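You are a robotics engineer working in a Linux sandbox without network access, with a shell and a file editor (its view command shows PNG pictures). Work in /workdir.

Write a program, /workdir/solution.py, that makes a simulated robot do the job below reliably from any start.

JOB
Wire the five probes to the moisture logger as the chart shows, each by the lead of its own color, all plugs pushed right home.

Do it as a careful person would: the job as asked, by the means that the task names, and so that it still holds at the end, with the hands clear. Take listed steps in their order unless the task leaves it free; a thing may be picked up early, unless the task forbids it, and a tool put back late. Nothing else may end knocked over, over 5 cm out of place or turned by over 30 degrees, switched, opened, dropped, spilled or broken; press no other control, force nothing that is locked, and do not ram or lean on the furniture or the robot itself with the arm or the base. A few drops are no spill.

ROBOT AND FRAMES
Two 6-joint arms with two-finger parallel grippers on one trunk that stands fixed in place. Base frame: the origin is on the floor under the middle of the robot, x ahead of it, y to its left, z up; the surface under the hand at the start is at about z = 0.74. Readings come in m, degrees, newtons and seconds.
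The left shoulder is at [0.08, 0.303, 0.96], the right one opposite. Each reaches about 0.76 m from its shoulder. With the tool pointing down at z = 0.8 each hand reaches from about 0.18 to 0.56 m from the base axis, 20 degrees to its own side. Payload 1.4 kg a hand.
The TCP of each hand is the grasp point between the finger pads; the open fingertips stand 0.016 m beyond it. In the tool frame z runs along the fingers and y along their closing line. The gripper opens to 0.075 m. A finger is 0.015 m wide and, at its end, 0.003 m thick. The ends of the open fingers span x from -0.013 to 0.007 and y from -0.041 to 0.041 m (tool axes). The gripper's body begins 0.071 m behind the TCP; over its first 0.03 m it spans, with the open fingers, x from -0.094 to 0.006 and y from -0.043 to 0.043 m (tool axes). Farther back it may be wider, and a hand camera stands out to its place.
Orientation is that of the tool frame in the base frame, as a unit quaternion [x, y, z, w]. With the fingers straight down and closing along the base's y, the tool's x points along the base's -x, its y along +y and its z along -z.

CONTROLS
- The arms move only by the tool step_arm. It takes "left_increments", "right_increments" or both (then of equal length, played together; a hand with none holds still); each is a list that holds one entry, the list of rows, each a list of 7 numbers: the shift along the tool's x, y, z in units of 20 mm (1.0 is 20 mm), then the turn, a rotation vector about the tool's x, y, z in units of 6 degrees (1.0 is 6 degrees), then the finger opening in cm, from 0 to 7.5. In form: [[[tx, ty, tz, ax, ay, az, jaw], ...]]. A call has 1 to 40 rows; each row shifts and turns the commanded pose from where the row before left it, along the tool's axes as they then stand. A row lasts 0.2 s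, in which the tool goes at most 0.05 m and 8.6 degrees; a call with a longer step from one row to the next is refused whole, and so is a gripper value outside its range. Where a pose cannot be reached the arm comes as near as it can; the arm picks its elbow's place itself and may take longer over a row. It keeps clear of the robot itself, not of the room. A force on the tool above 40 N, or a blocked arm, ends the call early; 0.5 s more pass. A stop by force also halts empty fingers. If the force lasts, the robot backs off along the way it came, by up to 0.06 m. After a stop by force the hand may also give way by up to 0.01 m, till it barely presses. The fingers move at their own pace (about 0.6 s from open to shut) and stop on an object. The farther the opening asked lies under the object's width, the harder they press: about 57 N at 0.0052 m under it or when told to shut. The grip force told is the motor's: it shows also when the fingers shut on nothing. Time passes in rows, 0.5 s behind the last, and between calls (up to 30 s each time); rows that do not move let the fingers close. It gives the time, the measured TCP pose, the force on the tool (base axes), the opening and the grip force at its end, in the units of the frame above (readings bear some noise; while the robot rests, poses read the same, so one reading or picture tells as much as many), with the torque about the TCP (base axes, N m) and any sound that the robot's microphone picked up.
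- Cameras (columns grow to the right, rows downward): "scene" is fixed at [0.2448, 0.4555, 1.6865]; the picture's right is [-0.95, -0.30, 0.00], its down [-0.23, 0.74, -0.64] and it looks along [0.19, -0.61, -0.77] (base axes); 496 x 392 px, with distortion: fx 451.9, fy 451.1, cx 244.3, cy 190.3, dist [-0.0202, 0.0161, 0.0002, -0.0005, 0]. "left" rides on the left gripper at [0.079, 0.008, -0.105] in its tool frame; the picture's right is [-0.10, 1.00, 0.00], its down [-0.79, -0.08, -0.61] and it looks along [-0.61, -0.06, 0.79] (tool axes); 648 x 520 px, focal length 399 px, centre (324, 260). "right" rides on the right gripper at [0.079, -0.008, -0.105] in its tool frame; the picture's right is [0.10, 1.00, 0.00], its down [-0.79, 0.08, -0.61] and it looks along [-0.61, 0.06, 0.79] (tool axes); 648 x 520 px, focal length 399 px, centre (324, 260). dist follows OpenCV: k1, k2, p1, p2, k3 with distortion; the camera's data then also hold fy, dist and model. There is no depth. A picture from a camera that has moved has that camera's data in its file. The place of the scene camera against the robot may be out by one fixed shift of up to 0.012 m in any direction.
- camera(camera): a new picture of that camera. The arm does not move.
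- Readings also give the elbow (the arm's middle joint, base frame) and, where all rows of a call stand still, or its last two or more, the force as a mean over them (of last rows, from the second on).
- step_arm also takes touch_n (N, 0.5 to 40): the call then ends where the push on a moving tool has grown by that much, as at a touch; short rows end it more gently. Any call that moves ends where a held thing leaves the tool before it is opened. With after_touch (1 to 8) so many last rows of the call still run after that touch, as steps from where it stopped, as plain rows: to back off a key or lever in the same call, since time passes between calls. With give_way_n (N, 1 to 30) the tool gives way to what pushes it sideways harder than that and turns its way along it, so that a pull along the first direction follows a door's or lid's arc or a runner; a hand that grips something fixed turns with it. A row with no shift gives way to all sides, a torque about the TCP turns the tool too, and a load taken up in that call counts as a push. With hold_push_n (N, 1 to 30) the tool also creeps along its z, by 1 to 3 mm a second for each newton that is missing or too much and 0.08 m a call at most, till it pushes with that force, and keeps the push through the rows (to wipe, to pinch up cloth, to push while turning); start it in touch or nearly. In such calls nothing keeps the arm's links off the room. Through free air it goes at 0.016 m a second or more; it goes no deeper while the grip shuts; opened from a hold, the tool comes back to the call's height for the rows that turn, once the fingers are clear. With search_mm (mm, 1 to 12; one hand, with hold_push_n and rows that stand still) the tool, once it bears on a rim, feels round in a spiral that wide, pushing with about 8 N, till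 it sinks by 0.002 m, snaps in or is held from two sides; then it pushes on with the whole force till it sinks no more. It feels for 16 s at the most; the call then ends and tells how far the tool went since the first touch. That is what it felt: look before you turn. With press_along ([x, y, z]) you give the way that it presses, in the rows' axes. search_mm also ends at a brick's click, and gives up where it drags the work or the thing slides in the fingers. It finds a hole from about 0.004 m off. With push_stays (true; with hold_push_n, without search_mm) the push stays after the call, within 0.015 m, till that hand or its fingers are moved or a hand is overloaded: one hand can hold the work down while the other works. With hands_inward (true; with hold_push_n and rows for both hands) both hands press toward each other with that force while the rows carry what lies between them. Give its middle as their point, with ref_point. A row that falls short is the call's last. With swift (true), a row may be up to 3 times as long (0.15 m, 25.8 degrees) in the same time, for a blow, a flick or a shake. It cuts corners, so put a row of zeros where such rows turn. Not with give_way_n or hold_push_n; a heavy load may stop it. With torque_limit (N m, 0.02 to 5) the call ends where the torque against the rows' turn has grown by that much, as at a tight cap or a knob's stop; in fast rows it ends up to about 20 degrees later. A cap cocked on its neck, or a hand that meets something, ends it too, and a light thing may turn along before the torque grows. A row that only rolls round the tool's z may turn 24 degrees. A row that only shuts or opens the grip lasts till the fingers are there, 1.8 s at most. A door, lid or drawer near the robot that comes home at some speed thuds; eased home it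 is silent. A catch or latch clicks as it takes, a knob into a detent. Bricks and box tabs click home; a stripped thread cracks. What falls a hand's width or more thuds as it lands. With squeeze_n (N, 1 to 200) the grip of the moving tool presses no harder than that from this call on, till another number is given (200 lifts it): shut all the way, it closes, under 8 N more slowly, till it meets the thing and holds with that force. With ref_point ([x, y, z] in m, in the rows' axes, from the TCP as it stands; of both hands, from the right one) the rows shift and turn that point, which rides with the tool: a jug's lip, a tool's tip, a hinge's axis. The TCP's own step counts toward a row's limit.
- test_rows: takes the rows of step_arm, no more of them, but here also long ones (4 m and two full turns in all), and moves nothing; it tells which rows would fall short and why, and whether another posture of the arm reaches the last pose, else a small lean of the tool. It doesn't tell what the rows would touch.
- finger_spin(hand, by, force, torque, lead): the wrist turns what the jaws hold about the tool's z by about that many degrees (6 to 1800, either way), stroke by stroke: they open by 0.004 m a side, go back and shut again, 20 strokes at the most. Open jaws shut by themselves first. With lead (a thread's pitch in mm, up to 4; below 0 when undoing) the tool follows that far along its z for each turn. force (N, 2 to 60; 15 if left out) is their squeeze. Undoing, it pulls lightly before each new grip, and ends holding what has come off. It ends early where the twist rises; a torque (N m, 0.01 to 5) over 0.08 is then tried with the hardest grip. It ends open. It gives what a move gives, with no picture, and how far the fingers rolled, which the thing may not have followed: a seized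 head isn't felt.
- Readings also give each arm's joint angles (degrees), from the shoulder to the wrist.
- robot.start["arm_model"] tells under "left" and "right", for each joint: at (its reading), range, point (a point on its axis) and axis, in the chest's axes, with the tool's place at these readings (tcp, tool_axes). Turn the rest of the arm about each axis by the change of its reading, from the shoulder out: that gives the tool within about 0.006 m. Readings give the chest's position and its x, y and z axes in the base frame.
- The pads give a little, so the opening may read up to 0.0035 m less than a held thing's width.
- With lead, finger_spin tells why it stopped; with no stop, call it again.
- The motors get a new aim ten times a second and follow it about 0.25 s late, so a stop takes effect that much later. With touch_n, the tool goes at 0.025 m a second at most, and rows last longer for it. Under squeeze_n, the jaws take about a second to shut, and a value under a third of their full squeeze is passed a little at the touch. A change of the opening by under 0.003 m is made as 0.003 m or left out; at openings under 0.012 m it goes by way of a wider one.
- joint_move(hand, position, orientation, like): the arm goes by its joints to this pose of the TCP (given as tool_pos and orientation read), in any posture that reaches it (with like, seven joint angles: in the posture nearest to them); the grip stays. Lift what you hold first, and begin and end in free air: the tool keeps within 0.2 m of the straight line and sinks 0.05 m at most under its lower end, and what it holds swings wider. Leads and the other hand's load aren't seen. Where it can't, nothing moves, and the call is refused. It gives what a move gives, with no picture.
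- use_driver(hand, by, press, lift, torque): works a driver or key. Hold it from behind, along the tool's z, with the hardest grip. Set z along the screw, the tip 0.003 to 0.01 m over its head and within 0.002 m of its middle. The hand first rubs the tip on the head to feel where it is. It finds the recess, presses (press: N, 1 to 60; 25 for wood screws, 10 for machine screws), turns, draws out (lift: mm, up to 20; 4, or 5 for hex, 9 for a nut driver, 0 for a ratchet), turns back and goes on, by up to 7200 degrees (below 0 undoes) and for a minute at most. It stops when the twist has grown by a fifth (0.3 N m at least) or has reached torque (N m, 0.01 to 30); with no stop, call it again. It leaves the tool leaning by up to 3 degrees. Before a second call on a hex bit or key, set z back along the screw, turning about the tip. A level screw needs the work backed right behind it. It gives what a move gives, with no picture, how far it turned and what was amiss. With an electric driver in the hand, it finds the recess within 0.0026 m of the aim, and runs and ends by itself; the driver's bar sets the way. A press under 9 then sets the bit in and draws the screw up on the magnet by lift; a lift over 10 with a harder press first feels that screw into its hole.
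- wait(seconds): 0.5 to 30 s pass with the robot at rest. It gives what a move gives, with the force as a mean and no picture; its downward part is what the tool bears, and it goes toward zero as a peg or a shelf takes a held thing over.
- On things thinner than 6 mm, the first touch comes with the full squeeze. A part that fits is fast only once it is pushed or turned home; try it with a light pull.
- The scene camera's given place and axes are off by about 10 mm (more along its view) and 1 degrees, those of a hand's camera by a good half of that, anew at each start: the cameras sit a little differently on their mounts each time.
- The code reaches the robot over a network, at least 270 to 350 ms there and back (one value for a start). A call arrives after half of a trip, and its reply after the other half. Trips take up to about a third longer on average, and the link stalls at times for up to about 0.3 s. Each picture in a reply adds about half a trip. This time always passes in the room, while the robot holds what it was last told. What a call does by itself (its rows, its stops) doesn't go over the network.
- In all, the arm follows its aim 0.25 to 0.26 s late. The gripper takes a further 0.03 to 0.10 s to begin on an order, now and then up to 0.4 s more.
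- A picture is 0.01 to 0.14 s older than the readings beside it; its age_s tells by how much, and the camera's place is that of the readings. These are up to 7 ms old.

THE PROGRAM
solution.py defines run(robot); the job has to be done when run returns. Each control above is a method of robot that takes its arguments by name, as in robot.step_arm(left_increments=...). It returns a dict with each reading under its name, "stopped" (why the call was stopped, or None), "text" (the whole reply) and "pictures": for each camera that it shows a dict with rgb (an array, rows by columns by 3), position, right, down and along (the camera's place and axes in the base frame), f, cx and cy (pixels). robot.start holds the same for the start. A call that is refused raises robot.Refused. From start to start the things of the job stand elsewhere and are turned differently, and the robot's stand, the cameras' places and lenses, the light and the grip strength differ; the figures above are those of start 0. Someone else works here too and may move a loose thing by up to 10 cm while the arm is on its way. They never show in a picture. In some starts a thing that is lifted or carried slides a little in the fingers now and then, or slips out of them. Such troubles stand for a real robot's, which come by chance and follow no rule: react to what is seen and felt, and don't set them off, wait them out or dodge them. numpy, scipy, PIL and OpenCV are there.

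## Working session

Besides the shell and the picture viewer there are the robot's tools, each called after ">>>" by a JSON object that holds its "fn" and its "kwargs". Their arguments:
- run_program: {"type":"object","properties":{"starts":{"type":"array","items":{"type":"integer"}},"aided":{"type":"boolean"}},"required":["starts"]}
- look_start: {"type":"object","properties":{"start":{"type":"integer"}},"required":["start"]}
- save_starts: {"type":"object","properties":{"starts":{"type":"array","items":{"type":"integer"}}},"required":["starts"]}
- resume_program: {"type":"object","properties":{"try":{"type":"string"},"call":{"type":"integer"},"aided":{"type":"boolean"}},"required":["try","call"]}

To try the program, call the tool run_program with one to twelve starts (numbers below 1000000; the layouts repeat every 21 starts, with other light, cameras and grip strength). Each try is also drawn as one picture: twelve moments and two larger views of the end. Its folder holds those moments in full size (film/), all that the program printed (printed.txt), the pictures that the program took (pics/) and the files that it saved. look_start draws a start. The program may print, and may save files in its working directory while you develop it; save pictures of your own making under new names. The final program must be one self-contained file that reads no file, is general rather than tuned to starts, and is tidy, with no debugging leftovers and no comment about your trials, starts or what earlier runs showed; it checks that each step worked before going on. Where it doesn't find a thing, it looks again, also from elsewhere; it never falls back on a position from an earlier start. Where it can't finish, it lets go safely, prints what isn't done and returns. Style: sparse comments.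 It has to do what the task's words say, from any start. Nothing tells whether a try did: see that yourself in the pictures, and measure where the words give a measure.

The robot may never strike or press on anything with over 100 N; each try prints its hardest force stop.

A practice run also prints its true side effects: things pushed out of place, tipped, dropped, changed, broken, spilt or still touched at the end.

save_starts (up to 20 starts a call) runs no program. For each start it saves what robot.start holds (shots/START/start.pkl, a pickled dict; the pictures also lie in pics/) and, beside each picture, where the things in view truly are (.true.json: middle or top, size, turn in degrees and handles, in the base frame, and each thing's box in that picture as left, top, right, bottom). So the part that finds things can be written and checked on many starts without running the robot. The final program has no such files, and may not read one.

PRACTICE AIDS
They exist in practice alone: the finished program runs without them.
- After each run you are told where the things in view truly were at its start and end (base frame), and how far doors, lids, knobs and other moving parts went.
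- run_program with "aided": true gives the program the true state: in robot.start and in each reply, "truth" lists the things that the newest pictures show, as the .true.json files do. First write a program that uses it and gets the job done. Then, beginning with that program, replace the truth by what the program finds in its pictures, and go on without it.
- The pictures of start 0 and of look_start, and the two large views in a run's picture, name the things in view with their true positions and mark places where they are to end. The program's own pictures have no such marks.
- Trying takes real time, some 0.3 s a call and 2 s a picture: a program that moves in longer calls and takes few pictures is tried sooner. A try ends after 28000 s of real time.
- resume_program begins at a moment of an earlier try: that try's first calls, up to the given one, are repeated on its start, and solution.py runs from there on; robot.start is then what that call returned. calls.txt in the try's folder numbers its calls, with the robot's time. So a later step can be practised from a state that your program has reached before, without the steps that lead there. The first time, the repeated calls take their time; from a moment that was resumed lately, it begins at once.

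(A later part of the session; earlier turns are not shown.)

```bash
cd /workdir && cat src/bench.py src/plan.py
```

```text
def outside(a, b):
    return np.hypot(np.maximum(a, 0), np.maximum(b, 0)) + np.minimum(np.maximum(a, b), 0)


class Bench:
    """Where the logger and the probes stand, and which plugs are in."""

    def __init__(self):
        self.logger = None
        self.sockets = {}
        self.block_yaw = 0.0
        self.wiring = {}
        self.seated = set()
        self.plugs = {colour: [] for colour in COLOURS}
        self.cords = {colour: np.zeros((0, 7)) for colour in COLOURS}
        self.ground = self.chart = self.lid_pattern = None

    def ports(self, logger=None):
        x, y, yaw = self.logger if logger is None else logger
        return np.array([x, y, PORT_Z]) + np.outer(np.arange(-2, 3) * PORT_PITCH, [np.cos(yaw), np.sin(yaw), 0])

    def set_ports(self, points):
        along = points[-1] - points[0]
        self.logger = np.r_[points.mean(axis=0)[:2], np.arctan2(along[1], along[0])]

    def boxes(self):
        """The logger and the wood block: middle, long axis, half length, half width, top."""
        along = heading(np.degrees(self.logger[2]))
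        boxes = [(flat(self.logger) - PORT_SETBACK * np.cross(UP, along), along, 0.12, 0.0425, PORT_Z)]
        if "green" in self.sockets:
            boxes.append((flat(self.sockets["green"]), heading(self.block_yaw), 0.07, 0.0475, PROBE_TOP))
        return boxes

    def lid(self, skew=0, margin=0):
        half = 0.126 + margin, 0.048 + margin
        return level_grid(at_height(self.logger, PORT_Z), np.degrees(self.logger[2]) + skew, half, 0.001)

    def posts(self):
        """All that is round: middle, radius, top."""
        posts = [(hole, 0.008, hole[2] + 0.042) for hole in (self.hole(*key) for key in self.seated)]
        for colour, socket in self.sockets.items():
            posts.append((socket, SOCKET_RADIUS, SOCKET_Z))
            if colour == "white":
                posts += [(socket, 0.029, PROBE_TOP), (socket, 0.052, TABLE + 0.008)]
            elif colour != "green":
                posts.append((socket, 0.05, PROBE_TOP))
        return posts

    def hole(self, colour, end):
        return self.sockets[colour] if end == "probe" else self.ports()[self.wiring[colour]]

    def anchor(self, colour):
        """The top of the one plug of this lead that is in, or None."""
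        return next((self.hole(*key) + 0.04 * UP for key in self.seated if key[0] == colour), None)

    def tug(self, colour, others, place):
        """The cost of what bringing one plug to that place does to the other, which is in or lies on the table."""
        anchor = self.anchor(colour)
        if anchor is not None or not others:
            span = 0 if anchor is None else norm(flat(place - anchor))
            return 200 * max(span - 0.3, 0) if span < 0.38 else np.inf
        centre, axis = others[0]
        way = flat(place - centre)
        facing = unit(way) @ axis
        pull = norm(way) - 0.29 + 0.03 * facing
        if pull <= 0:
            return 0
        path = centre + np.outer(np.linspace(0, pull, 6), unit(way))
        room = self.footing(path) - 0.02 - np.linspace(0, 0.25 * pull, 6)
        return (100 + 30 * facing) * pull + 400 * max(-room.min(), 0)

    def tether(self, colour):
        """The other end of a lead that is being carried, and how far from it the hand is to keep."""
        if self.anchor(colour) is not None:
            return self.anchor(colour), 0.3
        return next(((centre, 0.26) for centre, _ in self.plugs[colour]), None)

    def clearance(self, points, chart=True):
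        """The distance of points from the nearest thing on the table."""
        sides = [(lengths((points - middle)[..., :2]) - radius, top) for middle, radius, top in self.posts()]
        for middle, along, long, wide, top in self.boxes():
            a, b = abs((points - middle) @ along) - long, abs((points - middle) @ np.cross(UP, along)) - wide
            sides.append((outside(a, b), top))
        room = np.min([outside(side, points[..., 2] - top) for side, top in sides], axis=0)
        if chart and self.chart is not None:
            room = np.minimum(room, self.mapped(self.chart, points) + 0.3 * (points[..., 2] - TABLE))
        return room

    def litter_room(self, points, but):
        """The level distance of each set of points from the loose plugs, leaving out the plug at the given place."""
        room = np.ones(len(points))
        for centre, axis in itertools.chain(*self.plugs.values()):
            offset = points - centre
            gap = outside(abs(offset @ axis) - 0.018, abs(offset @ np.cross(UP, axis)) - PLUG_RADIUS).min(axis=1)
            room = np.where(lengths(but - centre) > 0.006, np.minimum(room, gap), room)
        return room

    def walls(self):
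        """Places on upright faces to lever a pin against, the way into the face, and how little they are liked."""
        for k, (middle, along, long, wide, top) in enumerate(self.boxes()):
            across = np.cross(UP, along)
            for normal, depth, side, half in ((along, long, across, wide), (across, wide, along, 0.05)):
                for sign, shift in itertools.product((-1, 1), np.linspace(0.0125 - half, half - 0.0125, 7)):
                    point = middle + sign * depth * normal + shift * side + (top - 0.017) * UP
                    yield point, -sign * normal, 4 * k + 20 * abs(shift)
        for colour, socket in self.sockets.items():
            for angle in range(0, 360, 15) if colour not in ("green", "white") else ():
                yield at_height(socket, PROBE_TOP - 0.017) + 0.05 * heading(angle), -heading(angle), 3

    def in_sight(self, view, points):
        """Whether nothing stands between the camera and points on the table."""
        rise = (view.origin - points) / (view.origin[2] - points[..., 2:])
        seen = np.min([self.clearance(points + rise * h, False) for h in (0.004, 0.02, 0.035, 0.045, 0.06)], axis=0) > 0
        if self.chart is not None:
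            seen &= (self.mapped(self.chart, points) > 0) & (self.mapped(self.ground, points) > -0.03)
        return seen

    @staticmethod
    def mapped(grid, points):
        return sample(grid, (points[..., 1::-1] - MAP_CORNER[::-1]) / MAP_CELL)

    def footing(self, points):
        """How much free table there is round these points."""
        return np.minimum(self.clearance(points), self.mapped(self.ground, points))

    def note(self, view):
        """Bring the cords and the places of the probes and the logger up to date with a picture."""
        for colour, uv in find_sockets(view):
            socket = view.on_plane(uv, SOCKET_Z)
            if (colour, "probe") not in self.seated and norm(socket - view.origin) < 0.4:
                if colour not in self.sockets or 0.01 < norm(socket - self.sockets[colour]) < 0.13:
                    log('  SOCKET MOVED', view.n, colour, socket * 1000)
                    self.sockets[colour] = socket
        self.track_logger(view)
        for colour, cord in self.cords.items():
            cord = np.vstack([find_cord(view, colour, self), cord[~self.shown(view, cord[:, :3])]])
            self.cords[colour] = cord[np.unique(np.rint(cord[:, :3] / 0.005), axis=0, return_index=True)[1]]

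    def shown(self, view, points):
        return view.shows(points) & self.in_sight(view, points) & (lengths(points - view.origin) < 0.42)

    def track_logger(self, view):
        """Find the lid's print in a picture and follow the logger if it has moved. False if it is not found."""
        def fit(skew, reach):
            return (*match(pattern(view, self.lid(skew, reach)), self.lid_pattern), skew)

        if view.shows(self.lid()).mean() < 0.2 or norm(view.origin - self.ports()[2]) > 0.45:
            return False
        score, shift, skew = fit(0, 0.008)
        log('  lid', view.n, round(float(score), 2), shift, 'share', view.shows(self.lid()).mean().round(2))
        if score < 0.5:
            score, shift, skew = max((fit(skew, 0.11) for skew in range(-30, 31, 3)), key=lambda f: f[0] - abs(f[2]) / 300)
            log('  lid wide', round(float(score), 2), shift, skew)
        if score > 0.5 and (skew or norm(shift) > 6):
            yaw = self.logger[2] + np.radians(skew)
            self.logger = np.r_[self.logger[:2] + (turn(UP * yaw) @ np.r_[shift, 0])[:2] / 1000, yaw]
            log('  LOGGER MOVED', self.logger * 1000)
        return score > 0.5

    def map_table(self, views):
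        """Distances to the table's rim and to the foot of the chart, and how the wood block is turned."""
        points = np.dstack(np.meshgrid(*(np.arange(n) * MAP_CELL + c for n, c in zip(MAP_SIZE, MAP_CORNER)),
                                       [TABLE], indexing="ij"))
        bare = np.any([view.shows(points) & (sample(view.table, view.project(points)) > 0.5) for view in views], axis=0)
        disc = cv2.getStructuringElement(cv2.MORPH_ELLIPSE, (9, 9))
        room = self.clearance(points, False)
        top = cv2.morphologyEx(np.uint8(bare | (room < 0.015)), cv2.MORPH_OPEN, np.ones((3, 3)))
        top = cv2.morphologyEx(top, cv2.MORPH_CLOSE, disc)
        behind = points[..., 0] > self.logger[0] + 0.12
        top[behind & (room < 0.06)] = 1
        labels = cv2.connectedComponents(top)[1]
        top = labels == np.median(labels[room < 0])

        def distance(mask):
            inner, outer = (cv2.distanceTransform(np.uint8(m), cv2.DIST_L2, 5) for m in (mask, ~mask))
            return (inner - outer) * MAP_CELL

        self.ground = distance(top)
        self.chart = distance(top | (points[..., 0] < self.logger[0] + 0.22) | (abs(points[..., 1] - self.logger[1]) > 0.4))
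        self.turn_block(views)

    def turn_block(self, views):
        if "green" not in self.sockets:
            return
        rim = np.array([(a * 0.066, b * 0.0435, 0) for a in np.linspace(-1, 1, 13) for b in np.linspace(-1, 1, 9)
                        if max(abs(a), abs(b)) == 1])
        yaws = np.arange(0, 180, 1.5)
        points = at_height(self.sockets["green"], PROBE_TOP) + rim @ turns(UP, np.radians(yaws)).transpose(0, 2, 1)
        misses = sum(np.sum(view.shows(points) & (sample(view.shade("wood"), view.project(points)) < 0), axis=1)
                     for view in views if view.shows(self.sockets["green"]))
        if np.ndim(misses):
            self.block_yaw = yaws[sum(np.roll(misses, k) * (6 - abs(k)) for k in range(-5, 6)).argmin()]

    def guess_sockets(self, sights):
        middle = self.ports()[2]
        for colour in COLOURS:
            points = np.reshape([view.on_plane(uv, SOCKET_Z) for view, _, sockets in sights
                                 for c, uv in sockets if c == colour], (-1, 3))
            points = points[(lengths(points - middle) < 0.5) & (abs(points[:, 0] - middle[0]) < 0.26)]
            if len(points):
                close = lengths(points[:, None] - points) < 0.04
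                self.sockets[colour] = np.median(points[close[close.sum(axis=1).argmax()]], axis=0)

    def calibrate(self, arms, tips, sights, loose):
        """Fit the joints' and cameras' errors together with the places of the ports and sockets."""
        colours = list(self.sockets)
        marks = []
        for view, rings, sockets in sights:
            seen = [(5 + colours.index(c), uv) for c, uv in sockets
                    if c in colours and norm(view.on_plane(uv, SOCKET_Z) - self.sockets[c]) < (0.05 if loose else 0.015)]
            points = view.on_plane(rings, PORT_Z)
            row = row_of_ports(points)
            if row is not None:
                seen += enumerate(rings[row])
            elif not loose:
                gaps = lengths(points[:, None] - self.ports())
                seen += [(gap.argmin(), uv) for gap, uv in zip(gaps, rings) if gap.min() < 0.012]
            if seen:
                marks.append((view, [k for k, _ in seen], np.array([uv for _, uv in seen])))
        errors = np.r_[np.radians([1, 1, 1, 2, 1.5, 3]), [0.01] * 3, np.radians([0.7] * 3)]
        spread = np.r_[errors, errors, 0.1, 0.1, 0.3, [0.1] * 2 * len(colours)]
        prior = np.r_[np.zeros(24), self.logger, np.ravel([self.sockets[c][:2] for c in colours])]

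        def misses(x):
            arms[0].errors, arms[1].errors, self.logger = x[:12], x[12:24], x[24:27]
            self.sockets.update({c: np.r_[xy, SOCKET_Z] for c, xy in zip(colours, x[27:].reshape(-1, 2))})
            points = np.vstack([self.ports()] + [self.sockets[c] for c in colours])
            out = [(x - prior) / spread]
            for view, which, uv in marks:
                view.origin, view.axes = view.arm.eye(*view.arm.pose(view.q))
                out.append((view.project(points[which]) - uv).ravel())
            for view, uv in tips:
                view.origin, view.axes = view.arm.eye(np.zeros(3), np.eye(3))
                out.append((view.project(FINGERTIPS) - uv).ravel())
            return np.concatenate(out)

        fit = least_squares(misses, np.r_[arms[0].errors, arms[1].errors, prior[24:]], x_scale=spread,
                            loss="soft_l1" if loose else "cauchy", f_scale=2.0, max_nfev=25)
        left = misses(fit.x)[len(prior):]
        for view, _, _ in sights:
            view.place()
        log('calibrated', len(left), np.median(abs(left)).round(2), np.mean(abs(left) > 3).round(2), self.logger * 1000, {c: s[:2] * 1000 for c, s in self.sockets.items()})
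        for arm in arms: log(arm.side, np.degrees(arm.errors[:6]), arm.errors[6:9] * 1000, np.degrees(arm.errors[9:]))


def hand_points():
    """Points on the shut fingers, the gripper's body and the camera (tool axes), and the finger each moves with."""
    z, flank, thick = np.array(FINGER[::-1]).T
    points = []
    for h in np.linspace(0.016, -0.054, 8):
        back = np.interp(h, z, flank)
        points += [(x, sign * np.interp(h, z, thick), h, sign)
                   for x in np.linspace(0.007, back, 2 - int(back / 0.02)) for sign in (-1, 1)]
    points += itertools.product(np.linspace(-0.094, 0.006, 6), np.linspace(-0.05, 0.05, 6), (-0.062, -0.1), [0])
    points += [(x, y, z, 0) for x, z in ((0.03, -0.085), (0.055, -0.088), (0.08, -0.09), (0.1, -0.1), (0.108, -0.125))
               for y in (-0.028, -0.01, 0.01, 0.028)]
    return np.array(points)[:, :3], np.outer(np.array(points)[:, 3], [0, 0.5, 0])


HAND, HAND_OPENS = hand_points()


def hand_at(p, R, opening):
    return p[..., None, :] + (HAND + np.multiply.outer(opening, HAND_OPENS)) @ np.swapaxes(R, -1, -2)


def hand_room(bench, points):
    return np.minimum(bench.clearance(points).min(axis=-1), points[..., HAND[:, 2] < -0.02, 2].min(axis=-1) - TABLE)


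def grasp_pose(centre, axis, radius, tilt):
    """The pose that pinches a level rod with the fingertips down on what it lies on."""
    R = np.stack([axis, np.cross(axis, UP), 0 * axis - UP], axis=-1) @ tilt
    corners = np.array([(x, y * (radius + 0.003), 0.016) for x in (-0.004, 0.007) for y in (-1, 1)])
    up = R[..., 2, :]
    depth = (radius + (up @ corners.T).min(axis=-1)) / up[..., 2]
    return centre - depth[..., None] * R[..., 2], R


def plan_grasp(arm, bench, rods, radius, angles):
    """The cheapest grasp of one of the rods (middles, axes, costs) at one of the angles (skew, lean, pitch, cost)."""
    centres, axes, costs = (np.repeat(part, len(angles), axis=0) for part in rods)
    tilts = np.tile(Rot.from_euler("ZXY", angles[:, :3], degrees=True).as_matrix(), (len(rods[0]), 1, 1))
    p, R = grasp_pose(centres, axes, radius, tilts)
    above = p - HOVER * R[..., 2]
    margin = np.minimum(arm.margin(p, R), arm.margin(above, R))
    costs = costs + np.tile(angles[:, 3], len(rods[0])) + 0.3 * np.maximum(10 - margin, 0)
    order = np.argsort(costs)
    order = order[margin[order] > 2]
    best = Grasp(np.inf)
    for part in np.split(order, np.arange(100, len(order), 100))[:40]:
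        if not len(part) or costs[part[0]] > best.cost:
            break
        for spare, penalty in ((0.018, 0), (0.011, 2)):
            opening = 2 * radius + spare + 0.014 * abs(tilts[part, 0, 1])
            low = hand_at(p[part], R[part], opening)
            room = np.minimum(hand_room(bench, low), hand_room(bench, hand_at(above[part], R[part], opening)))
            room = np.minimum(room, bench.litter_room(low[:, :8], centres[part]) + 0.002)
            total = np.where(room > 0.002, costs[part] + penalty + 600 * np.maximum(0.012 - room, 0), np.inf)
            if total.min() < best.cost:
                k = part[total.argmin()]
                best = Grasp(total.min(), arm, centres[k], axes[k], radius, tilts[k], opening[total.argmin()], k // len(angles))
    return best


def plan_pivot(arm, bench, held, goal, start, tug):
    """The cheapest wall at which a plug, held at that angle to the fingers, can be levered round to the goal."""
    best = np.inf, None
    for point, inward, penalty in bench.walls():
        cost = penalty + 10 * norm(flat(point - start)) + tug(point)
        if cost < best[0]:
            p, R = (np.array(part) for part in zip(*pivot_path(point, inward, held, goal, 0, np.linspace(0, 1, 4))))
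            p, R = np.vstack([p, p[:1] - 0.02 * inward, p[-1:] + 0.08 * UP]), R[[0, 1, 2, 3, 0, 3]]
            margin = arm.margin(p, R).min()
            room = hand_room(bench, hand_at(p, R, 0.013)).min() if margin > 3 else 0
            room = min(room, bench.clearance(point - 0.035 * inward) - 0.012)
            cost += 0.3 * max(10 - margin, 0) + 400 * max(0.008 - room, 0)
            if room > 0.002 and cost < best[0]:
                best = cost, (point, inward)
    return best


def leaning(toward, lean):
    """The camera on that side, the fingers pointing down and away from it."""
    return frame(-UP * np.cos(np.radians(lean)) - toward * np.sin(np.radians(lean)), toward)


def pivot_path(point, inward, held, goal, overlap, stages):
    """Poses that carry the pinch up and toward a wall, round the pin's tip, which stays at that point of it."""
    poses = []
    for u in stages:
        slope = np.radians(30 + 55 * u)
        R = leaning(inward, (held - 60) * (1 - u) + (goal - 10) * u)
        pinch = point + inward * (overlap * min(0.3 + 5 * u, 1) - LEVER * np.cos(slope))
        poses.append((pinch + UP * LEVER * (1.1 * np.sin(slope) - 0.05) - R @ PINCH, R))
    return poses


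def plan_seat(arm, bench, hole, plug, trail):
    """The cost and the axes of the best way to hold a plug (tip and axis in the tool's axes) upright over a hole."""
    upright = frame(-UP, unit(arm.base - flat(hole))) @ frame(plug[1], np.array([1.0, 0, 0])).T
    rolls = np.arange(-100, 101, 10)
    R = turns(UP, np.radians(rolls)) @ upright
    p = hole - R @ plug[0]
    margin = np.minimum(arm.margin(p + 0.04 * UP, R), arm.margin(p - 0.04 * UP, R))
    room = bench.clearance(hand_at(p - PIN_LENGTH * UP, R, 0.024)[:, HAND[:, 2] < -0.02]).min(axis=-1)
    costs = abs(rolls) / 60 + 2 * (1 + R[:, :, 0] @ trail) + 0.3 * np.maximum(15 - margin, 0) + 300 * np.maximum(0.02 - room, 0)
    costs[(margin < 2) | (room < 0.002)] = np.inf
    return costs.min(), R[costs.argmin()]


def held_at(angle):
    """The tip and the axis, in the tool's axes, of a plug that points so many degrees away from the fingers."""
    axis = turn([0, np.radians(angle), 0]) @ UP
    return PINCH + (LEVER - 0.002) * axis, axis


def gripped(grasp):
    return held_at(np.sign(grasp.tilt[0, 0]) * np.degrees(np.arccos(grasp.tilt[0, 2])))


def grasp_angles(skews, leans, pitches, lean_scale, best_pitch=0):
    angles = np.array(list(itertools.product(skews, leans, pitches)), float)
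    skew, lean, pitch = angles.T
    return np.column_stack([angles, 5 * abs(np.sin(np.radians(skew))) + (lean / lean_scale) ** 2 + abs(pitch - best_pitch) / 15])


ANY_SKEW = (0, 20, -20, 40, -40, 180, 160, -160, 140, -140)
CORD_ANGLES = grasp_angles(ANY_SKEW, (0, 8, -8, 15, -15), (0, 12, -12, 24, -24, -36, -44), 8)
PLUG_ANGLES = grasp_angles(ANY_SKEW, (0, 8, -8, 16, -16, 24, -24, 31, -31), (0, 12, -12, 24, -24), 12)
PIN_FIRST_ANGLES = grasp_angles((0, 12, -12, 25, -25), (0, 6, -6, 12, -12), (-15, -8, 0, 8, 15, 22), 6, 12)


def hanging_pose(arm, p, toward):
    """The pose at p with the camera on that side that leans away from the base no more than it must."""
    R = np.array([arm.upright(p, toward, lean) for lean in range(0, 86, 5)])
    return p, R[np.minimum(arm.margin(p, R), 8).argmax()]


def spots(bench, colour, length, skews, litter=()):
    """Places beside the logger for plugs to lie pin first: the costs, the foremost tips and the ways out."""
    middle, along = bench.boxes()[0][:2]
    port, probe = (bench.hole(colour, end) for end in ENDS)
    cords = np.vstack([cord[:, :3] for c, cord in bench.cords.items() if c != colour] + [UP])
    plugs = [plug for c in COLOURS if c != colour for plug in bench.plugs[c]] + list(litter)
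    plugs = np.vstack([centre + np.outer([-0.02, 0, 0.02], axis) for centre, axis in plugs] + [UP])
    sign, gap, shift, skew = np.array(list(itertools.product(
        (-1, 1), (0.05, 0.08, 0.12, 0.17, 0.23), np.linspace(-0.06, 0.06, 9), skews))).T[..., None]
    outs = sign * (turns(UP, np.radians(skew[:, 0])) @ along)
    tips = middle + sign * (0.12 + gap) * along + shift * np.cross(UP, along) + TABLE * UP
    beds = tips[:, None] + np.linspace(0.015, length, 5)[:, None] * outs[:, None]
    tails = beds[:, -1:] + np.array([[0.04], [0.08], [0.12]]) * outs[:, None]
    costs = abs(skew[:, 0]) / 30 + 30 * lengths(flat(tips - port)) + 15 * lengths(flat(tips - probe))
    for weight, room, wanted in ((300, bench.footing(beds), 0.06), (50, bench.footing(tails), 0.03),
                                 (200, KDTree(cords).query(beds)[0], 0.035), (400, KDTree(plugs).query(beds)[0], 0.05)):
        costs += weight * np.maximum(wanted - room.min(axis=1), 0)
    return costs, tips, outs


def plan_lay(arm, bench, colour, short, long, side):
    """The cost and the hand's poses for laying out a lead that hangs in two strands, the short one on that side."""
    anchor = bench.anchor(colour)
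    for cost, tip, out in sorted(zip(*spots(bench, colour, long - short + 0.05, (-20, 0, 20))), key=lambda spot: spot[0]):
        toward = np.cross(UP, out) * -np.sign(np.cross(UP, out)[0])
        step = 0.015 * side * toward
        corners = [tip - step + (long + 0.13) * UP, tip - step - 0.02 * out + (long + 0.01) * UP,
                   tip + step + (long - short) * out + short * UP, tip + step + (long + 0.005) * out + 0.02 * UP]
        if anchor is None or lengths(corners - anchor).max() < LEAD_LENGTH - short - 0.08:
            poses = [hanging_pose(arm, p, toward) for p in corners]
            if min(arm.margin(*pose) for pose in poses) > 3 and hand_room(bench, hand_at(*poses[-1], 0.02)) > 0.003:
                return cost, poses
    return np.inf, None


def pick_costs(arm, tips, outs):
    """How awkward it is for an arm to pick up plugs that lie like this with the camera on the pin's side."""
    tilts = Rot.from_euler("ZY", [(skew, 10) for skew in (0, 20, -20)], degrees=True).as_matrix()
    margins = [arm.margin(*grasp_pose(tips + LEVER * outs + PLUG_RADIUS * UP, -outs, PLUG_RADIUS, tilt)) for tilt in tilts]
    return np.clip(0.6 * (20 - np.max(margins, axis=0)), 0, 20)


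def plan_place(arm, bench, colour, plug, others, seats):
    """The cost and the pose for putting a held plug down beside the logger, and how it will lie there.

    seats tells for each arm how awkward the plug's hole is.
    """
    costs, tips, outs = spots(bench, colour, 0.05, range(-75, 76, 25), others)
    costs += np.min([min(cost, 30) + pick_costs(picker, tips, outs) for picker, cost in seats.items()], axis=0)
    best = np.inf, None, None
    for cost, tip, out in sorted(zip(costs, tips, outs), key=lambda spot: spot[0]):
        if cost > best[0]:
            break
        cost += bench.tug(colour, others, tip + 0.05 * out)
        if cost < best[0]:
            p, R = hanging_pose(arm, tip + LEVER * out + 0.02 * UP, -out * np.sign(plug[1][0]))
            ends = np.array([plug[0], plug[0] - 0.014 * plug[1], plug[0] - 0.045 * plug[1], [0, 0, 0.016]]) @ R[2]
            p[2] = TABLE - np.min(ends - [0, 0.005, 0.005, 0.001])
            cost += 30 * (1 + R[2, 2])
            if (cost < best[0] and arm.margin(np.array([p, p + 0.1 * UP + 0.03 * out]), R).min() > 2
                    and hand_room(bench, hand_at(p, R, 0.024)) > 0.004):
                best = cost, (p, R), (tip + 0.028 * out + PLUG_RADIUS * UP, -out)
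    return best
```

```bash
cd /workdir && cat src/job.py
```

```text
class Unfinished(Exception):
    pass


class Job:
    def __init__(self, robot):
        self.robot = robot
        self.arms = [Arm(robot, side) for side in ("left", "right")]
        self.bench = Bench()
        self.busy = None

    def park(self, arm):
        outward = heading(60 * arm.sign)
        p = arm.base + 0.3 * outward + 1.05 * UP
        arm.travel(p, arm.upright(p, -outward, 25))

    def use(self, arm):
        if self.busy not in (None, arm):
            self.park(self.busy)
            arm.settle()
        self.busy = arm
        return arm

    def nearest(self, point):
        return min(self.arms, key=lambda arm: norm(arm.base - flat(point)) - 0.06 * (arm is self.busy))

    def glance(self, target, distance=0.3, roll=0, arm=None):
        """A picture from above the target, or None if no arm gets there."""
        arm = arm or self.nearest(target)
        inward = unit(arm.base - flat(target))
        for lean, extra in sorted(itertools.product(range(0, 55, 6), range(-100, 101, 20)),
                                  key=lambda c: c[0] + abs(c[1]) / 2):
            R = arm.upright(target, turn(UP * np.radians(roll + extra)) @ inward, lean)
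            eye, axes = arm.eye(np.zeros(3), R)
            sight = axes @ unit([0, -0.3, 1])
            p = target - sight * max(distance, (0.9 + eye[2] - target[2]) / max(-sight[2], 0.3)) - eye
            if arm.margin(p, R) > 4:
                if arm.held is None:
                    arm.jaw = 7.5
                self.use(arm).travel(p, R)
                return arm.look()
        return None

    def survey(self):
        """Find the logger, the probes, the table's rim and the leads, and calibrate both arms on the way."""
        bench, sights, tips = self.bench, [], []

        def note(view):
            if view is not None:
                sights.append((view, find_rings(view), find_sockets(view)))

        self.use(self.arms[1])
        for arm in self.arms:
            for bearing, radius, lean in ((50, 0.3, 3), (30, 0.42, 10), (0, 0.42, 10), (0, 0.23, 0),
                                          (-40, 0.29, 3), (-32, 0.42, 10)):
                outward = heading(bearing * arm.sign)
                p = arm.base + radius * outward + UP
                self.use(arm).travel(p, arm.upright(p, -outward, lean))
                note(arm.look())
        for attempt in range(6):
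            points = max((view.on_plane(rings, PORT_Z) for view, rings, _ in sights[::-1]),
                         key=lambda points: len(points) + 10 * (row_of_ports(points) is not None))
            if row_of_ports(points) is not None:
                bench.set_ports(points[row_of_ports(points)])
                break
            if len(points):
                note(self.glance(np.median(points, axis=0), 0.36, (0, 40, -40)[attempt % 3]))
        else:
            raise Unfinished("the logger was not found")
        ports = bench.ports()
        main = self.nearest(ports[2])
        for arm in sorted(self.arms, key=lambda arm: arm is main):
            if arm is main:
                shots = [(ports[0], 0.24, 70), (ports[1], 0.22, 10), (ports[2] + [0.06, 0, 0], 0.32, 0),
                         (ports[3], 0.22, -20), (ports[4], 0.24, -75)]
            else:
                end = ports[0 if arm.sign > 0 else 4]
                shots = [(end + [0.05, 0, 0], 0.3, 50), (end, 0.28, 0), (end + [0.1, 0.1 * arm.sign, 0], 0.28, -60)]
            for shot in shots:
                note(self.glance(*shot, arm))
            own = [view for view, _, _ in sights if view.arm is arm]
            pixels = find_fingertips(own)
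            if pixels is not None:
                tips.append((own[0], pixels))
        bench.guess_sockets(sights)
        for loose in (True, False):
            bench.calibrate(self.arms, tips, sights, loose)
        views = [view for view, _, _ in sights]
        bench.map_table(views)
        lid = bench.lid()
        bench.lid_pattern = pattern(max(views, key=lambda view: view.shows(lid).mean() - norm(view.origin - ports[2]) / 2), lid)
        for colour in COLOURS:
            bench.plugs[colour] = merge_plugs(views, colour, bench)
        for view in views:
            bench.note(view)
        self.study_chart(main)

    def study_chart(self, arm):
        for aside, lean in itertools.product((0, 0.15, -0.15, 0.3, -0.3), (38, 46)):
            outward = unit(flat(self.bench.ports()[2]) + [0.4, aside, 0] - arm.base)
            p = arm.base + 0.36 * outward + 1.05 * UP
            arm.jaw = 0
            self.use(arm).travel(p, arm.upright(p, -outward, lean))
            self.bench.wiring = read_chart(arm.look())
            if self.bench.wiring:
                return
        raise Unfinished("the chart could not be read")

    def inspect(self, target):
        view = self.glance(target)
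        if view is not None:
            self.bench.note(view)
        return view

    def locate(self, colour, count):
        """Look for so many loose plugs of a lead: where they and their cord were last, then all over the table."""
        bench, views, plugs = self.bench, [], []
        known = [centre for centre, _ in bench.plugs[colour]] + list(trace_cord(bench, colour)[0][::8, :3])
        middle = at_height(bench.ports()[2], TABLE)
        places = [middle + [x, y, 0] for x in (0, 0.27) for y in np.arange(-0.5, 0.51, 0.25)]
        places.sort(key=lambda place: norm(place - (known[0] if known else middle)))
        for k, target in enumerate(known + places):
            if k >= len(known) and len(plugs) >= count:
                break
            if k >= len(known) or not any(bench.shown(view, target + circle(0.02, 8)).mean() > 0.7 for view in views):
                views += filter(None, [self.inspect(target)])
                plugs = merge_plugs(views, colour, bench)[:count]
        bench.plugs[colour] = plugs
        log('located', colour, *[str(c * 1000) + str(a[:2] * 100) for c, a in plugs], len(views), 'views', true_all(views[0], colour, self))

    def seats(self, colour, end, trail):
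        """For each arm: the cost of plugging into that hole, and the best angle between the plug and the fingers."""
        hole = self.bench.hole(colour, end)
        return {arm: min((plan_seat(arm, self.bench, hole, held_at(angle), trail)[0] + (angle - 22) / 3, angle)
                         for angle in (22, 28, 34, 40)) for arm in self.arms}

    def plan_plugging(self, colour, end, plugs):
        """The best way to pick up one of these plugs and to stand it up for its hole."""
        bench, best = self.bench, (np.inf, None, None)
        hole = bench.hole(colour, end)
        if bench.anchor(colour) is None and len(plugs) < 2:
            return best
        for k, (centre, axis) in enumerate(plugs):
            tug = functools.partial(bench.tug, colour, plugs[:k] + plugs[k + 1:])
            trail = unit(flat(plugs[k - 1][0] - hole)) if end == "port" else heading(0)
            for arm, (seat, goal) in self.seats(colour, end, trail).items():
                grasp = plan_grasp(arm, bench, (centre[None], axis[None], np.zeros(1)), PLUG_RADIUS, PIN_FIRST_ANGLES)
                cost = seat + grasp.cost + tug(hole) * (end == "port")
                if cost < best[0]:
                    pivot = plan_pivot(arm, bench, angle_of(gripped(grasp)), goal, centre, tug)[0]
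                    log('    option', arm.side, centre * 1000, 'seat', round(seat, 1), goal, 'grasp', round(grasp.cost, 1), 'tug', round(tug(hole), 1), 'pivot', round(pivot, 1))
                    if cost + pivot < best[0]:
                        best = cost + pivot, grasp, (goal, tug, trail)
        return best

    def grasp(self, grasp, colour, squeeze):
        """Come down on a plug or a cord, looking at it twice, and shut the fingers. False if it is not in them."""
        arm, centre, axis = self.use(grasp.arm), grasp.centre, grasp.axis
        arm.jaw = 100 * grasp.opening
        log('grasp', arm.side, grasp.radius, centre * 1000, 'cost', round(grasp.cost, 1), Rot.from_matrix(grasp.tilt).as_euler('ZXY', degrees=True), grasp.opening)
        for gap, go in ((HOVER, arm.travel), (0.024, arm.move)):
            p, R = grasp_pose(centre, axis, grasp.radius, grasp.tilt)
            go(p - gap * R[:, 2], R)
            view = arm.look()
            if grasp.radius == PLUG_RADIUS:
                seen = [plug[:2] for plug in find_plugs(view, colour, self.bench) if plug[1] @ axis > 0.7]
            else:
                seen = [(rod[:3], rod[3:6] * np.sign(rod[3:6] @ axis)) for rod in find_cord(view, colour, self.bench)]
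            seen = sorted((rod for rod in seen if norm(rod[0] - centre) < 0.02), key=lambda rod: norm(rod[0] - centre))
            log('  seen', view.n, *[((r[0] - centre) * 1000, r[1][:2] * 100) for r in seen[:1]])
            if seen:
                centre, axis = seen[0][0], unit(sum(rod[1] for rod in seen[:3]))
            elif gap == HOVER and view.shows(centre + np.outer([-0.022, 0, 0.022], axis)).all():
                return False
        p, R = grasp_pose(centre, axis, grasp.radius, grasp.tilt)
        p = p - 0.002 * axis * (grasp.radius == PLUG_RADIUS)
        arm.move(p - 0.014 * R[:, 2], R, rest=1)
        if norm(np.cross(arm.pose()[0] - p, R[:, 2])) > 0.002:
            arm.inch(arm.joints(p - 0.012 * R[:, 2], R) - arm.q)
        arm.move(p - 0.004 * UP, R, 0.006)
        log('  off', R.T @ (arm.pose()[0] - p) * 1000)
        if arm.pose()[0][2] < p[2] - 0.002:
            arm.move(p - 0.01 * UP, R, 0.006, 1)
        arm.inch(np.zeros(6), 0)
        arm.grip(0, squeeze_n=squeeze)
        arm.grip(0, 2)
        if arm.holds(grasp.radius):
            arm.move(p - HOVER * R[:, 2], R, 0.015)
        log('  holds', arm.holds(grasp.radius), arm.opening)
        return arm.holds(grasp.radius)

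    def let_go(self, arm):
        arm.held = arm.tether = None
        arm.grip(2.4)
        p, R = arm.pose()
        arm.move(p + 0.05 * UP, R, 0.012, 0)

    def pick_up(self, grasp, colour, squeeze):
        """Take a plug off the table. False if that fails."""
        if not self.grasp(grasp, colour, squeeze):
            self.let_go(grasp.arm)
            return False
        self.bench.plugs[colour] = [plug for plug in self.bench.plugs[colour] if norm(plug[0] - grasp.centre) > 0.005]
        grasp.arm.tether = self.bench.tether(colour)
        return True

    def plan_put_down(self, arm, colour, end, plug, others):
        seats = {picker: cost for picker, (cost, _) in self.seats(colour, end, heading(0)).items()}
        return plan_place(arm, self.bench, colour, plug, others, seats)

    def put_down(self, arm, colour, end, plug):
        """Lay the plug that the arm may still hold beside the logger."""
        cost, pose, laid = self.plan_put_down(arm, colour, end, plug, self.bench.plugs[colour])
        log('put down', round(cost, 1), laid and (laid[0] * 1000, laid[1][:2] * 100))
        if pose and arm.holds(PLUG_RADIUS):
            p, R = pose
            if arm.travel(p - 0.03 * laid[1] + 0.06 * UP, R) and arm.move(p + 0.02 * UP, R, rest=0):
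                arm.move(p, R, 0.008)
            self.bench.plugs[colour].insert(0, laid)
        self.let_go(arm)

    def plan_carry(self, colour, end):
        """The cheapest grasp for moving a lead, and for a grasp of its cord the poses that lay it out."""
        bench, options = self.bench, [(np.inf, None, None)]
        plugs, loose = bench.plugs[colour], bench.anchor(colour) is None
        cord, way = trace_cord(bench, colour)
        some = np.unique(np.rint(cord[:, :3] / 0.015), axis=0, return_index=True)[1]
        costs = 60 * abs(way - (0.22 if loose else 0.13)) + 300 * np.maximum(0.02 - cord[:, 6], 0)
        for arm in self.arms:
            for k, (centre, axis) in enumerate(plugs):
                others = plugs[:k] + plugs[k + 1:]
                grasp = plan_grasp(arm, bench, (centre[None], axis[None], np.zeros(1)), PLUG_RADIUS, PLUG_ANGLES)
                cost, pose, laid = self.plan_put_down(arm, colour, end, gripped(grasp), others) if grasp.arm else options[0]
                if pose:
                    after = min(self.plan_plugging(colour, end, [laid] + others)[0], 25)
                    idle = 100 * max(0.1 - norm(laid[0] - centre) - 0.1 * norm(laid[1] - axis), 0)
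                    options.append((grasp.cost + cost + after + idle, grasp, None))
                    log('  by plug', arm.side, centre * 1000, 'to', laid[0] * 1000, *np.round([grasp.cost, cost, after, idle], 1))
            grasp = plan_grasp(arm, bench, (cord[some, :3], cord[some, 3:6], costs[some]), CORD_RADIUS, CORD_ANGLES)
            if grasp.arm:
                short = min(way[some][grasp.which] + 0.005, LEAD_LENGTH / 2)
                near = lengths(cord[:, :3] - grasp.centre) < 0.025
                side = -np.sign(grasp.tilt[0, 0] * (cord[near, :3] - grasp.centre) @ grasp.axis @ (way[near] - way[near].mean()))
                cost, poses = plan_lay(arm, bench, colour, short, LEAD_LENGTH - short if loose else short, side * loose)
                options.append((grasp.cost + cost + 45, grasp, poses))
                log('  by cord', arm.side, round(grasp.cost, 1), round(cost, 1), round(short, 2), side)
        return min(options, key=lambda option: option[0])

    def carry(self, colour, end):
        """Bring a loose plug of a lead, or the whole of it, to where it is easy to pick up."""
        cost, grasp, poses = self.plan_carry(colour, end)
        if cost == np.inf:
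            return
        if poses is None:
            if self.pick_up(grasp, colour, 20):
                self.put_down(grasp.arm, colour, end, gripped(grasp))
            return
        if self.grasp(grasp, colour, 20):
            self.lay_out(grasp.arm, poses)
            self.bench.plugs[colour] = [(at_height(poses[1][0], TABLE), heading(0))]
            self.bench.cords[colour] = self.bench.cords[colour][:0]
        self.let_go(grasp.arm)

    def lay_out(self, arm, poses):
        """Lift the held cord till its plugs hang clear, and lay it out."""
        p, R = arm.pose()
        outward, side = unit(flat(p) - arm.base), turn(np.cross(-UP, R[:, 2])).T @ R[:, 0]
        lifts = [hanging_pose(arm, at_height(p, poses[0][0][2]) - back * outward, side) for back in np.arange(0, 0.3, 0.02)]
        lifted = max(lifts, key=lambda pose: min(arm.margin(*pose), 3))
        if (arm.follow(arm.line((p, R), lifted, 0.02))
                and arm.play(arm.leading(np.linspace(arm.q, arm.joints(*poses[0]), 25)), 6)):
            arm.follow([pose for a, b in zip(poses, poses[1:]) for pose in arm.line(a, b, 0.015)])

    def stand_up(self, arm, colour, held, goal, tug):
        """Lever the loosely held plug against a wall until it points nearly along the fingers."""
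        plug = find_held(arm.look(), colour, held, held)
        for stroke in range(3):
            wall = plan_pivot(arm, self.bench, held, goal, arm.pose()[0], tug)[1]
            if plug is None or wall is None:
                return False
            point, inward = wall
            log('wall', point * 1000, inward[:2] * 100)
            path = functools.partial(pivot_path, point - 0.003 * stroke * UP, inward, held, goal)
            (p, R), stage = path(0, [0])[0], 0
            overlap = 0.013 + 0.005 * stroke - (norm(plug[0] - PINCH) + 0.002 - LEVER) / 2
            go = arm.move if stroke and norm(arm.pose()[0] - p) < 0.1 else arm.travel
            if not (go(p - 0.02 * inward + 0.05 * UP, R) and arm.move(p - 0.015 * inward, R, rest=0)):
                return False
            while plug is not None and angle_of(plug) > goal + 4 and stage < (1.3 if angle_of(plug) < 80 else 0.7):
                step = np.clip((angle_of(plug) - goal) / 80, 0.05, 0.2) if stage else 0.6
                arm.follow(path(overlap, np.linspace(stage, stage + step, int(step / 0.07) + 2)))
                stage += step
                log('  stage', round(stage, 2))
                plug = find_held(arm.look(), colour, -10, 62)
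            p, R = arm.pose()
            arm.move(p - 0.02 * inward, R, 0.01, 0)
            arm.move(p - 0.04 * inward + 0.05 * UP, R)
            if plug is None or angle_of(plug) < goal + 15:
                break
            held = held if angle_of(plug) > 80 else max(angle_of(plug), 60)
        arm.grip(0, 2, squeeze_n=200)
        arm.held = find_held(arm.look(), colour, -10, 62)
        return arm.held is not None and 3 < angle_of(arm.held) < 50

    def sight_hole(self, arm, colour, end, trail):
        """Hold the plug upright over its hole. Gives the hole's place and the pattern round it, or None."""
        bench = self.bench
        for attempt in range(4):
            hole = bench.hole(colour, end)
            cost, R = plan_seat(arm, bench, hole, arm.held, turn(UP * (0, 0, 1.2, -1.2)[attempt]) @ trail)
            if cost == np.inf or not arm.travel(hole + 0.022 * UP - R @ arm.held[0], R):
                return None
            view = arm.look()
            bench.note(view)
            seen = find_hole(view, hole, 0.012) if norm(bench.hole(colour, end) - hole) < 0.008 else None
            log('  hole', view.n, None if seen is None else (seen - hole) * 1000, 'seat', round(cost, 1), true_held(view, colour))
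            if seen is not None:
                return seen, pattern(view, level_grid(seen, 0, (0.018, 0.018), 0.0003))
            arm.move(hole + 0.12 * UP - R @ arm.held[0], R)
            bench.note(arm.look())
        return None

    def insert(self, arm, colour, end, trail):
        """Set the pin down, see how far off the hole it is and set it down again, till it sinks in; then push it home."""
        sighted = self.sight_hole(arm, colour, end, trail)
        if sighted is None:
            return False
        hole, patch = sighted
        R = arm.pose()[1]
        away = unit(flat(hole - arm.eye(*arm.pose())[0]))
        aside = np.cross(UP, away)

        def offset():
            view = arm.look()
            score, shift = match(pattern(view, level_grid(hole, 0, (0.028, 0.028), 0.0003)), patch)
            miss = view.on_plane(view.project(arm.tip()), hole[2]) - hole - 0.0003 * np.r_[shift, 0]
            log('  offset', view.n, np.array([miss @ away, miss @ aside]) * 1000, 'score', round(float(score), 2), 'shift', shift * 0.3, 'tip', (arm.tip() - hole) * 1000, true_held(view, colour))
            return miss

        arc = arm.jacobian()[:, 1]
        arm.move(hole + 0.007 * arc / arc[2] - R @ arm.held[0], R, 0.008)
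        arm.snapped, target, near = False, hole, 0
        for _ in range(14):
            if not arm.holds(PLUG_RADIUS):
                return False
            arm.steer(target)
            drop = arm.tip()[2] - target[2] + 0.003
            for _ in range(4):
                if arm.rise(-drop) > 0.0015 - drop:
                    break
                drop = 0.004
            miss = offset()
            if abs(miss @ aside) < 0.0025 and miss @ away < 0.003:
                if 0.0006 < norm(miss) < 0.0025:
                    arm.press(-4 * UP - 2 * unit(miss))
                arm.press(-12 * UP, 3)
                pressed = offset()
                if arm.snapped or pressed @ away < min(miss @ away - 0.001, -0.004):
                    return self.push_home(arm, hole, away)
                arm.press(-UP, 2)
                miss = offset()
                near += norm(miss) < 0.0012
            bias = 0.0004 * min(near, 4) * turn(UP * 2.4 * near) @ away
            target = arm.tip() - miss + bias
            arm.rise(0.005)
        return False

    def push_home(self, arm, hole, away):
        """Push ever harder, rocking the plug if it sticks, until it snaps in."""
        p, R = arm.pose()
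        pivot, aside = hole - 0.004 * UP, np.cross(UP, away)
        rocks = [(0, 0)] * 4 + [(3, 0), (-3, 0), (0, 3), (0, -3), (6, 0), (-6, 0), (0, 0), (0, 0), (0, 0)]
        for force, (a, b) in zip((16, 19, 22, 25) + (24,) * 6 + (28, 32, 36), rocks):
            if arm.snapped or not arm.holds(PLUG_RADIUS):
                break
            tilt = turn(np.radians(a) * aside + np.radians(b) * away)
            arm.press(-force * UP, 2, arm.joints(pivot + tilt @ (p - pivot), tilt @ R) if a or b else None)
            if not a and not b:
                p, R = arm.pose()
            log('  push', force, a, b, arm.snapped)
        arm.press(0 * UP, 2)
        log('  pushed', arm.snapped)
        return arm.snapped

    def plug_in(self, colour, end, grasp, goal, tug, trail):
        arm, bench, plug = grasp.arm, self.bench, gripped(grasp)
        if not self.pick_up(grasp, colour, 5):
            return
        if self.stand_up(arm, colour, angle_of(plug), goal, tug) and self.insert(arm, colour, end, trail):
            bench.seated.add((colour, end))
            log('SEATED', colour, end)
            self.let_go(arm)
            return
        log('FAILED', colour, end)
        p, R = arm.pose()
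        arm.move(p + 0.03 * UP, R, 0.006, 0)
        self.put_down(arm, colour, end, arm.held or plug)

    def wire(self, colour):
        bench, moves = self.bench, 0
        for _ in range(10):
            ends = [end for end in ENDS if (colour, end) not in bench.seated]
            if not ends:
                return
            checkpoint(self)
            self.locate(colour, len(ends))
            cost, grasp, plan = self.plan_plugging(colour, ends[0], bench.plugs[colour])
            log('plan', colour, ends[0], round(cost, 1))
            if cost < 14 + 5 * moves:
                self.plug_in(colour, ends[0], grasp, *plan)
                moves = 0
            else:
                self.carry(colour, ends[0])
                moves += 1
        raise Unfinished(f"the {colour} lead is not plugged in")


def run(robot):
    job = Job(Spy(robot)) if not RESUME else restore(robot)
    try:
        if not job.bench.wiring:
            job.survey()
        for colour in ("yellow", "blue", "green", "red", "white"):
            try:
                job.wire(colour)
            except Unfinished as reason:
                print("Not finished:", reason)
        job.park(job.busy)
    except Unfinished as reason:
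        print("Not finished:", reason)
    finally:
        dump(job)
```

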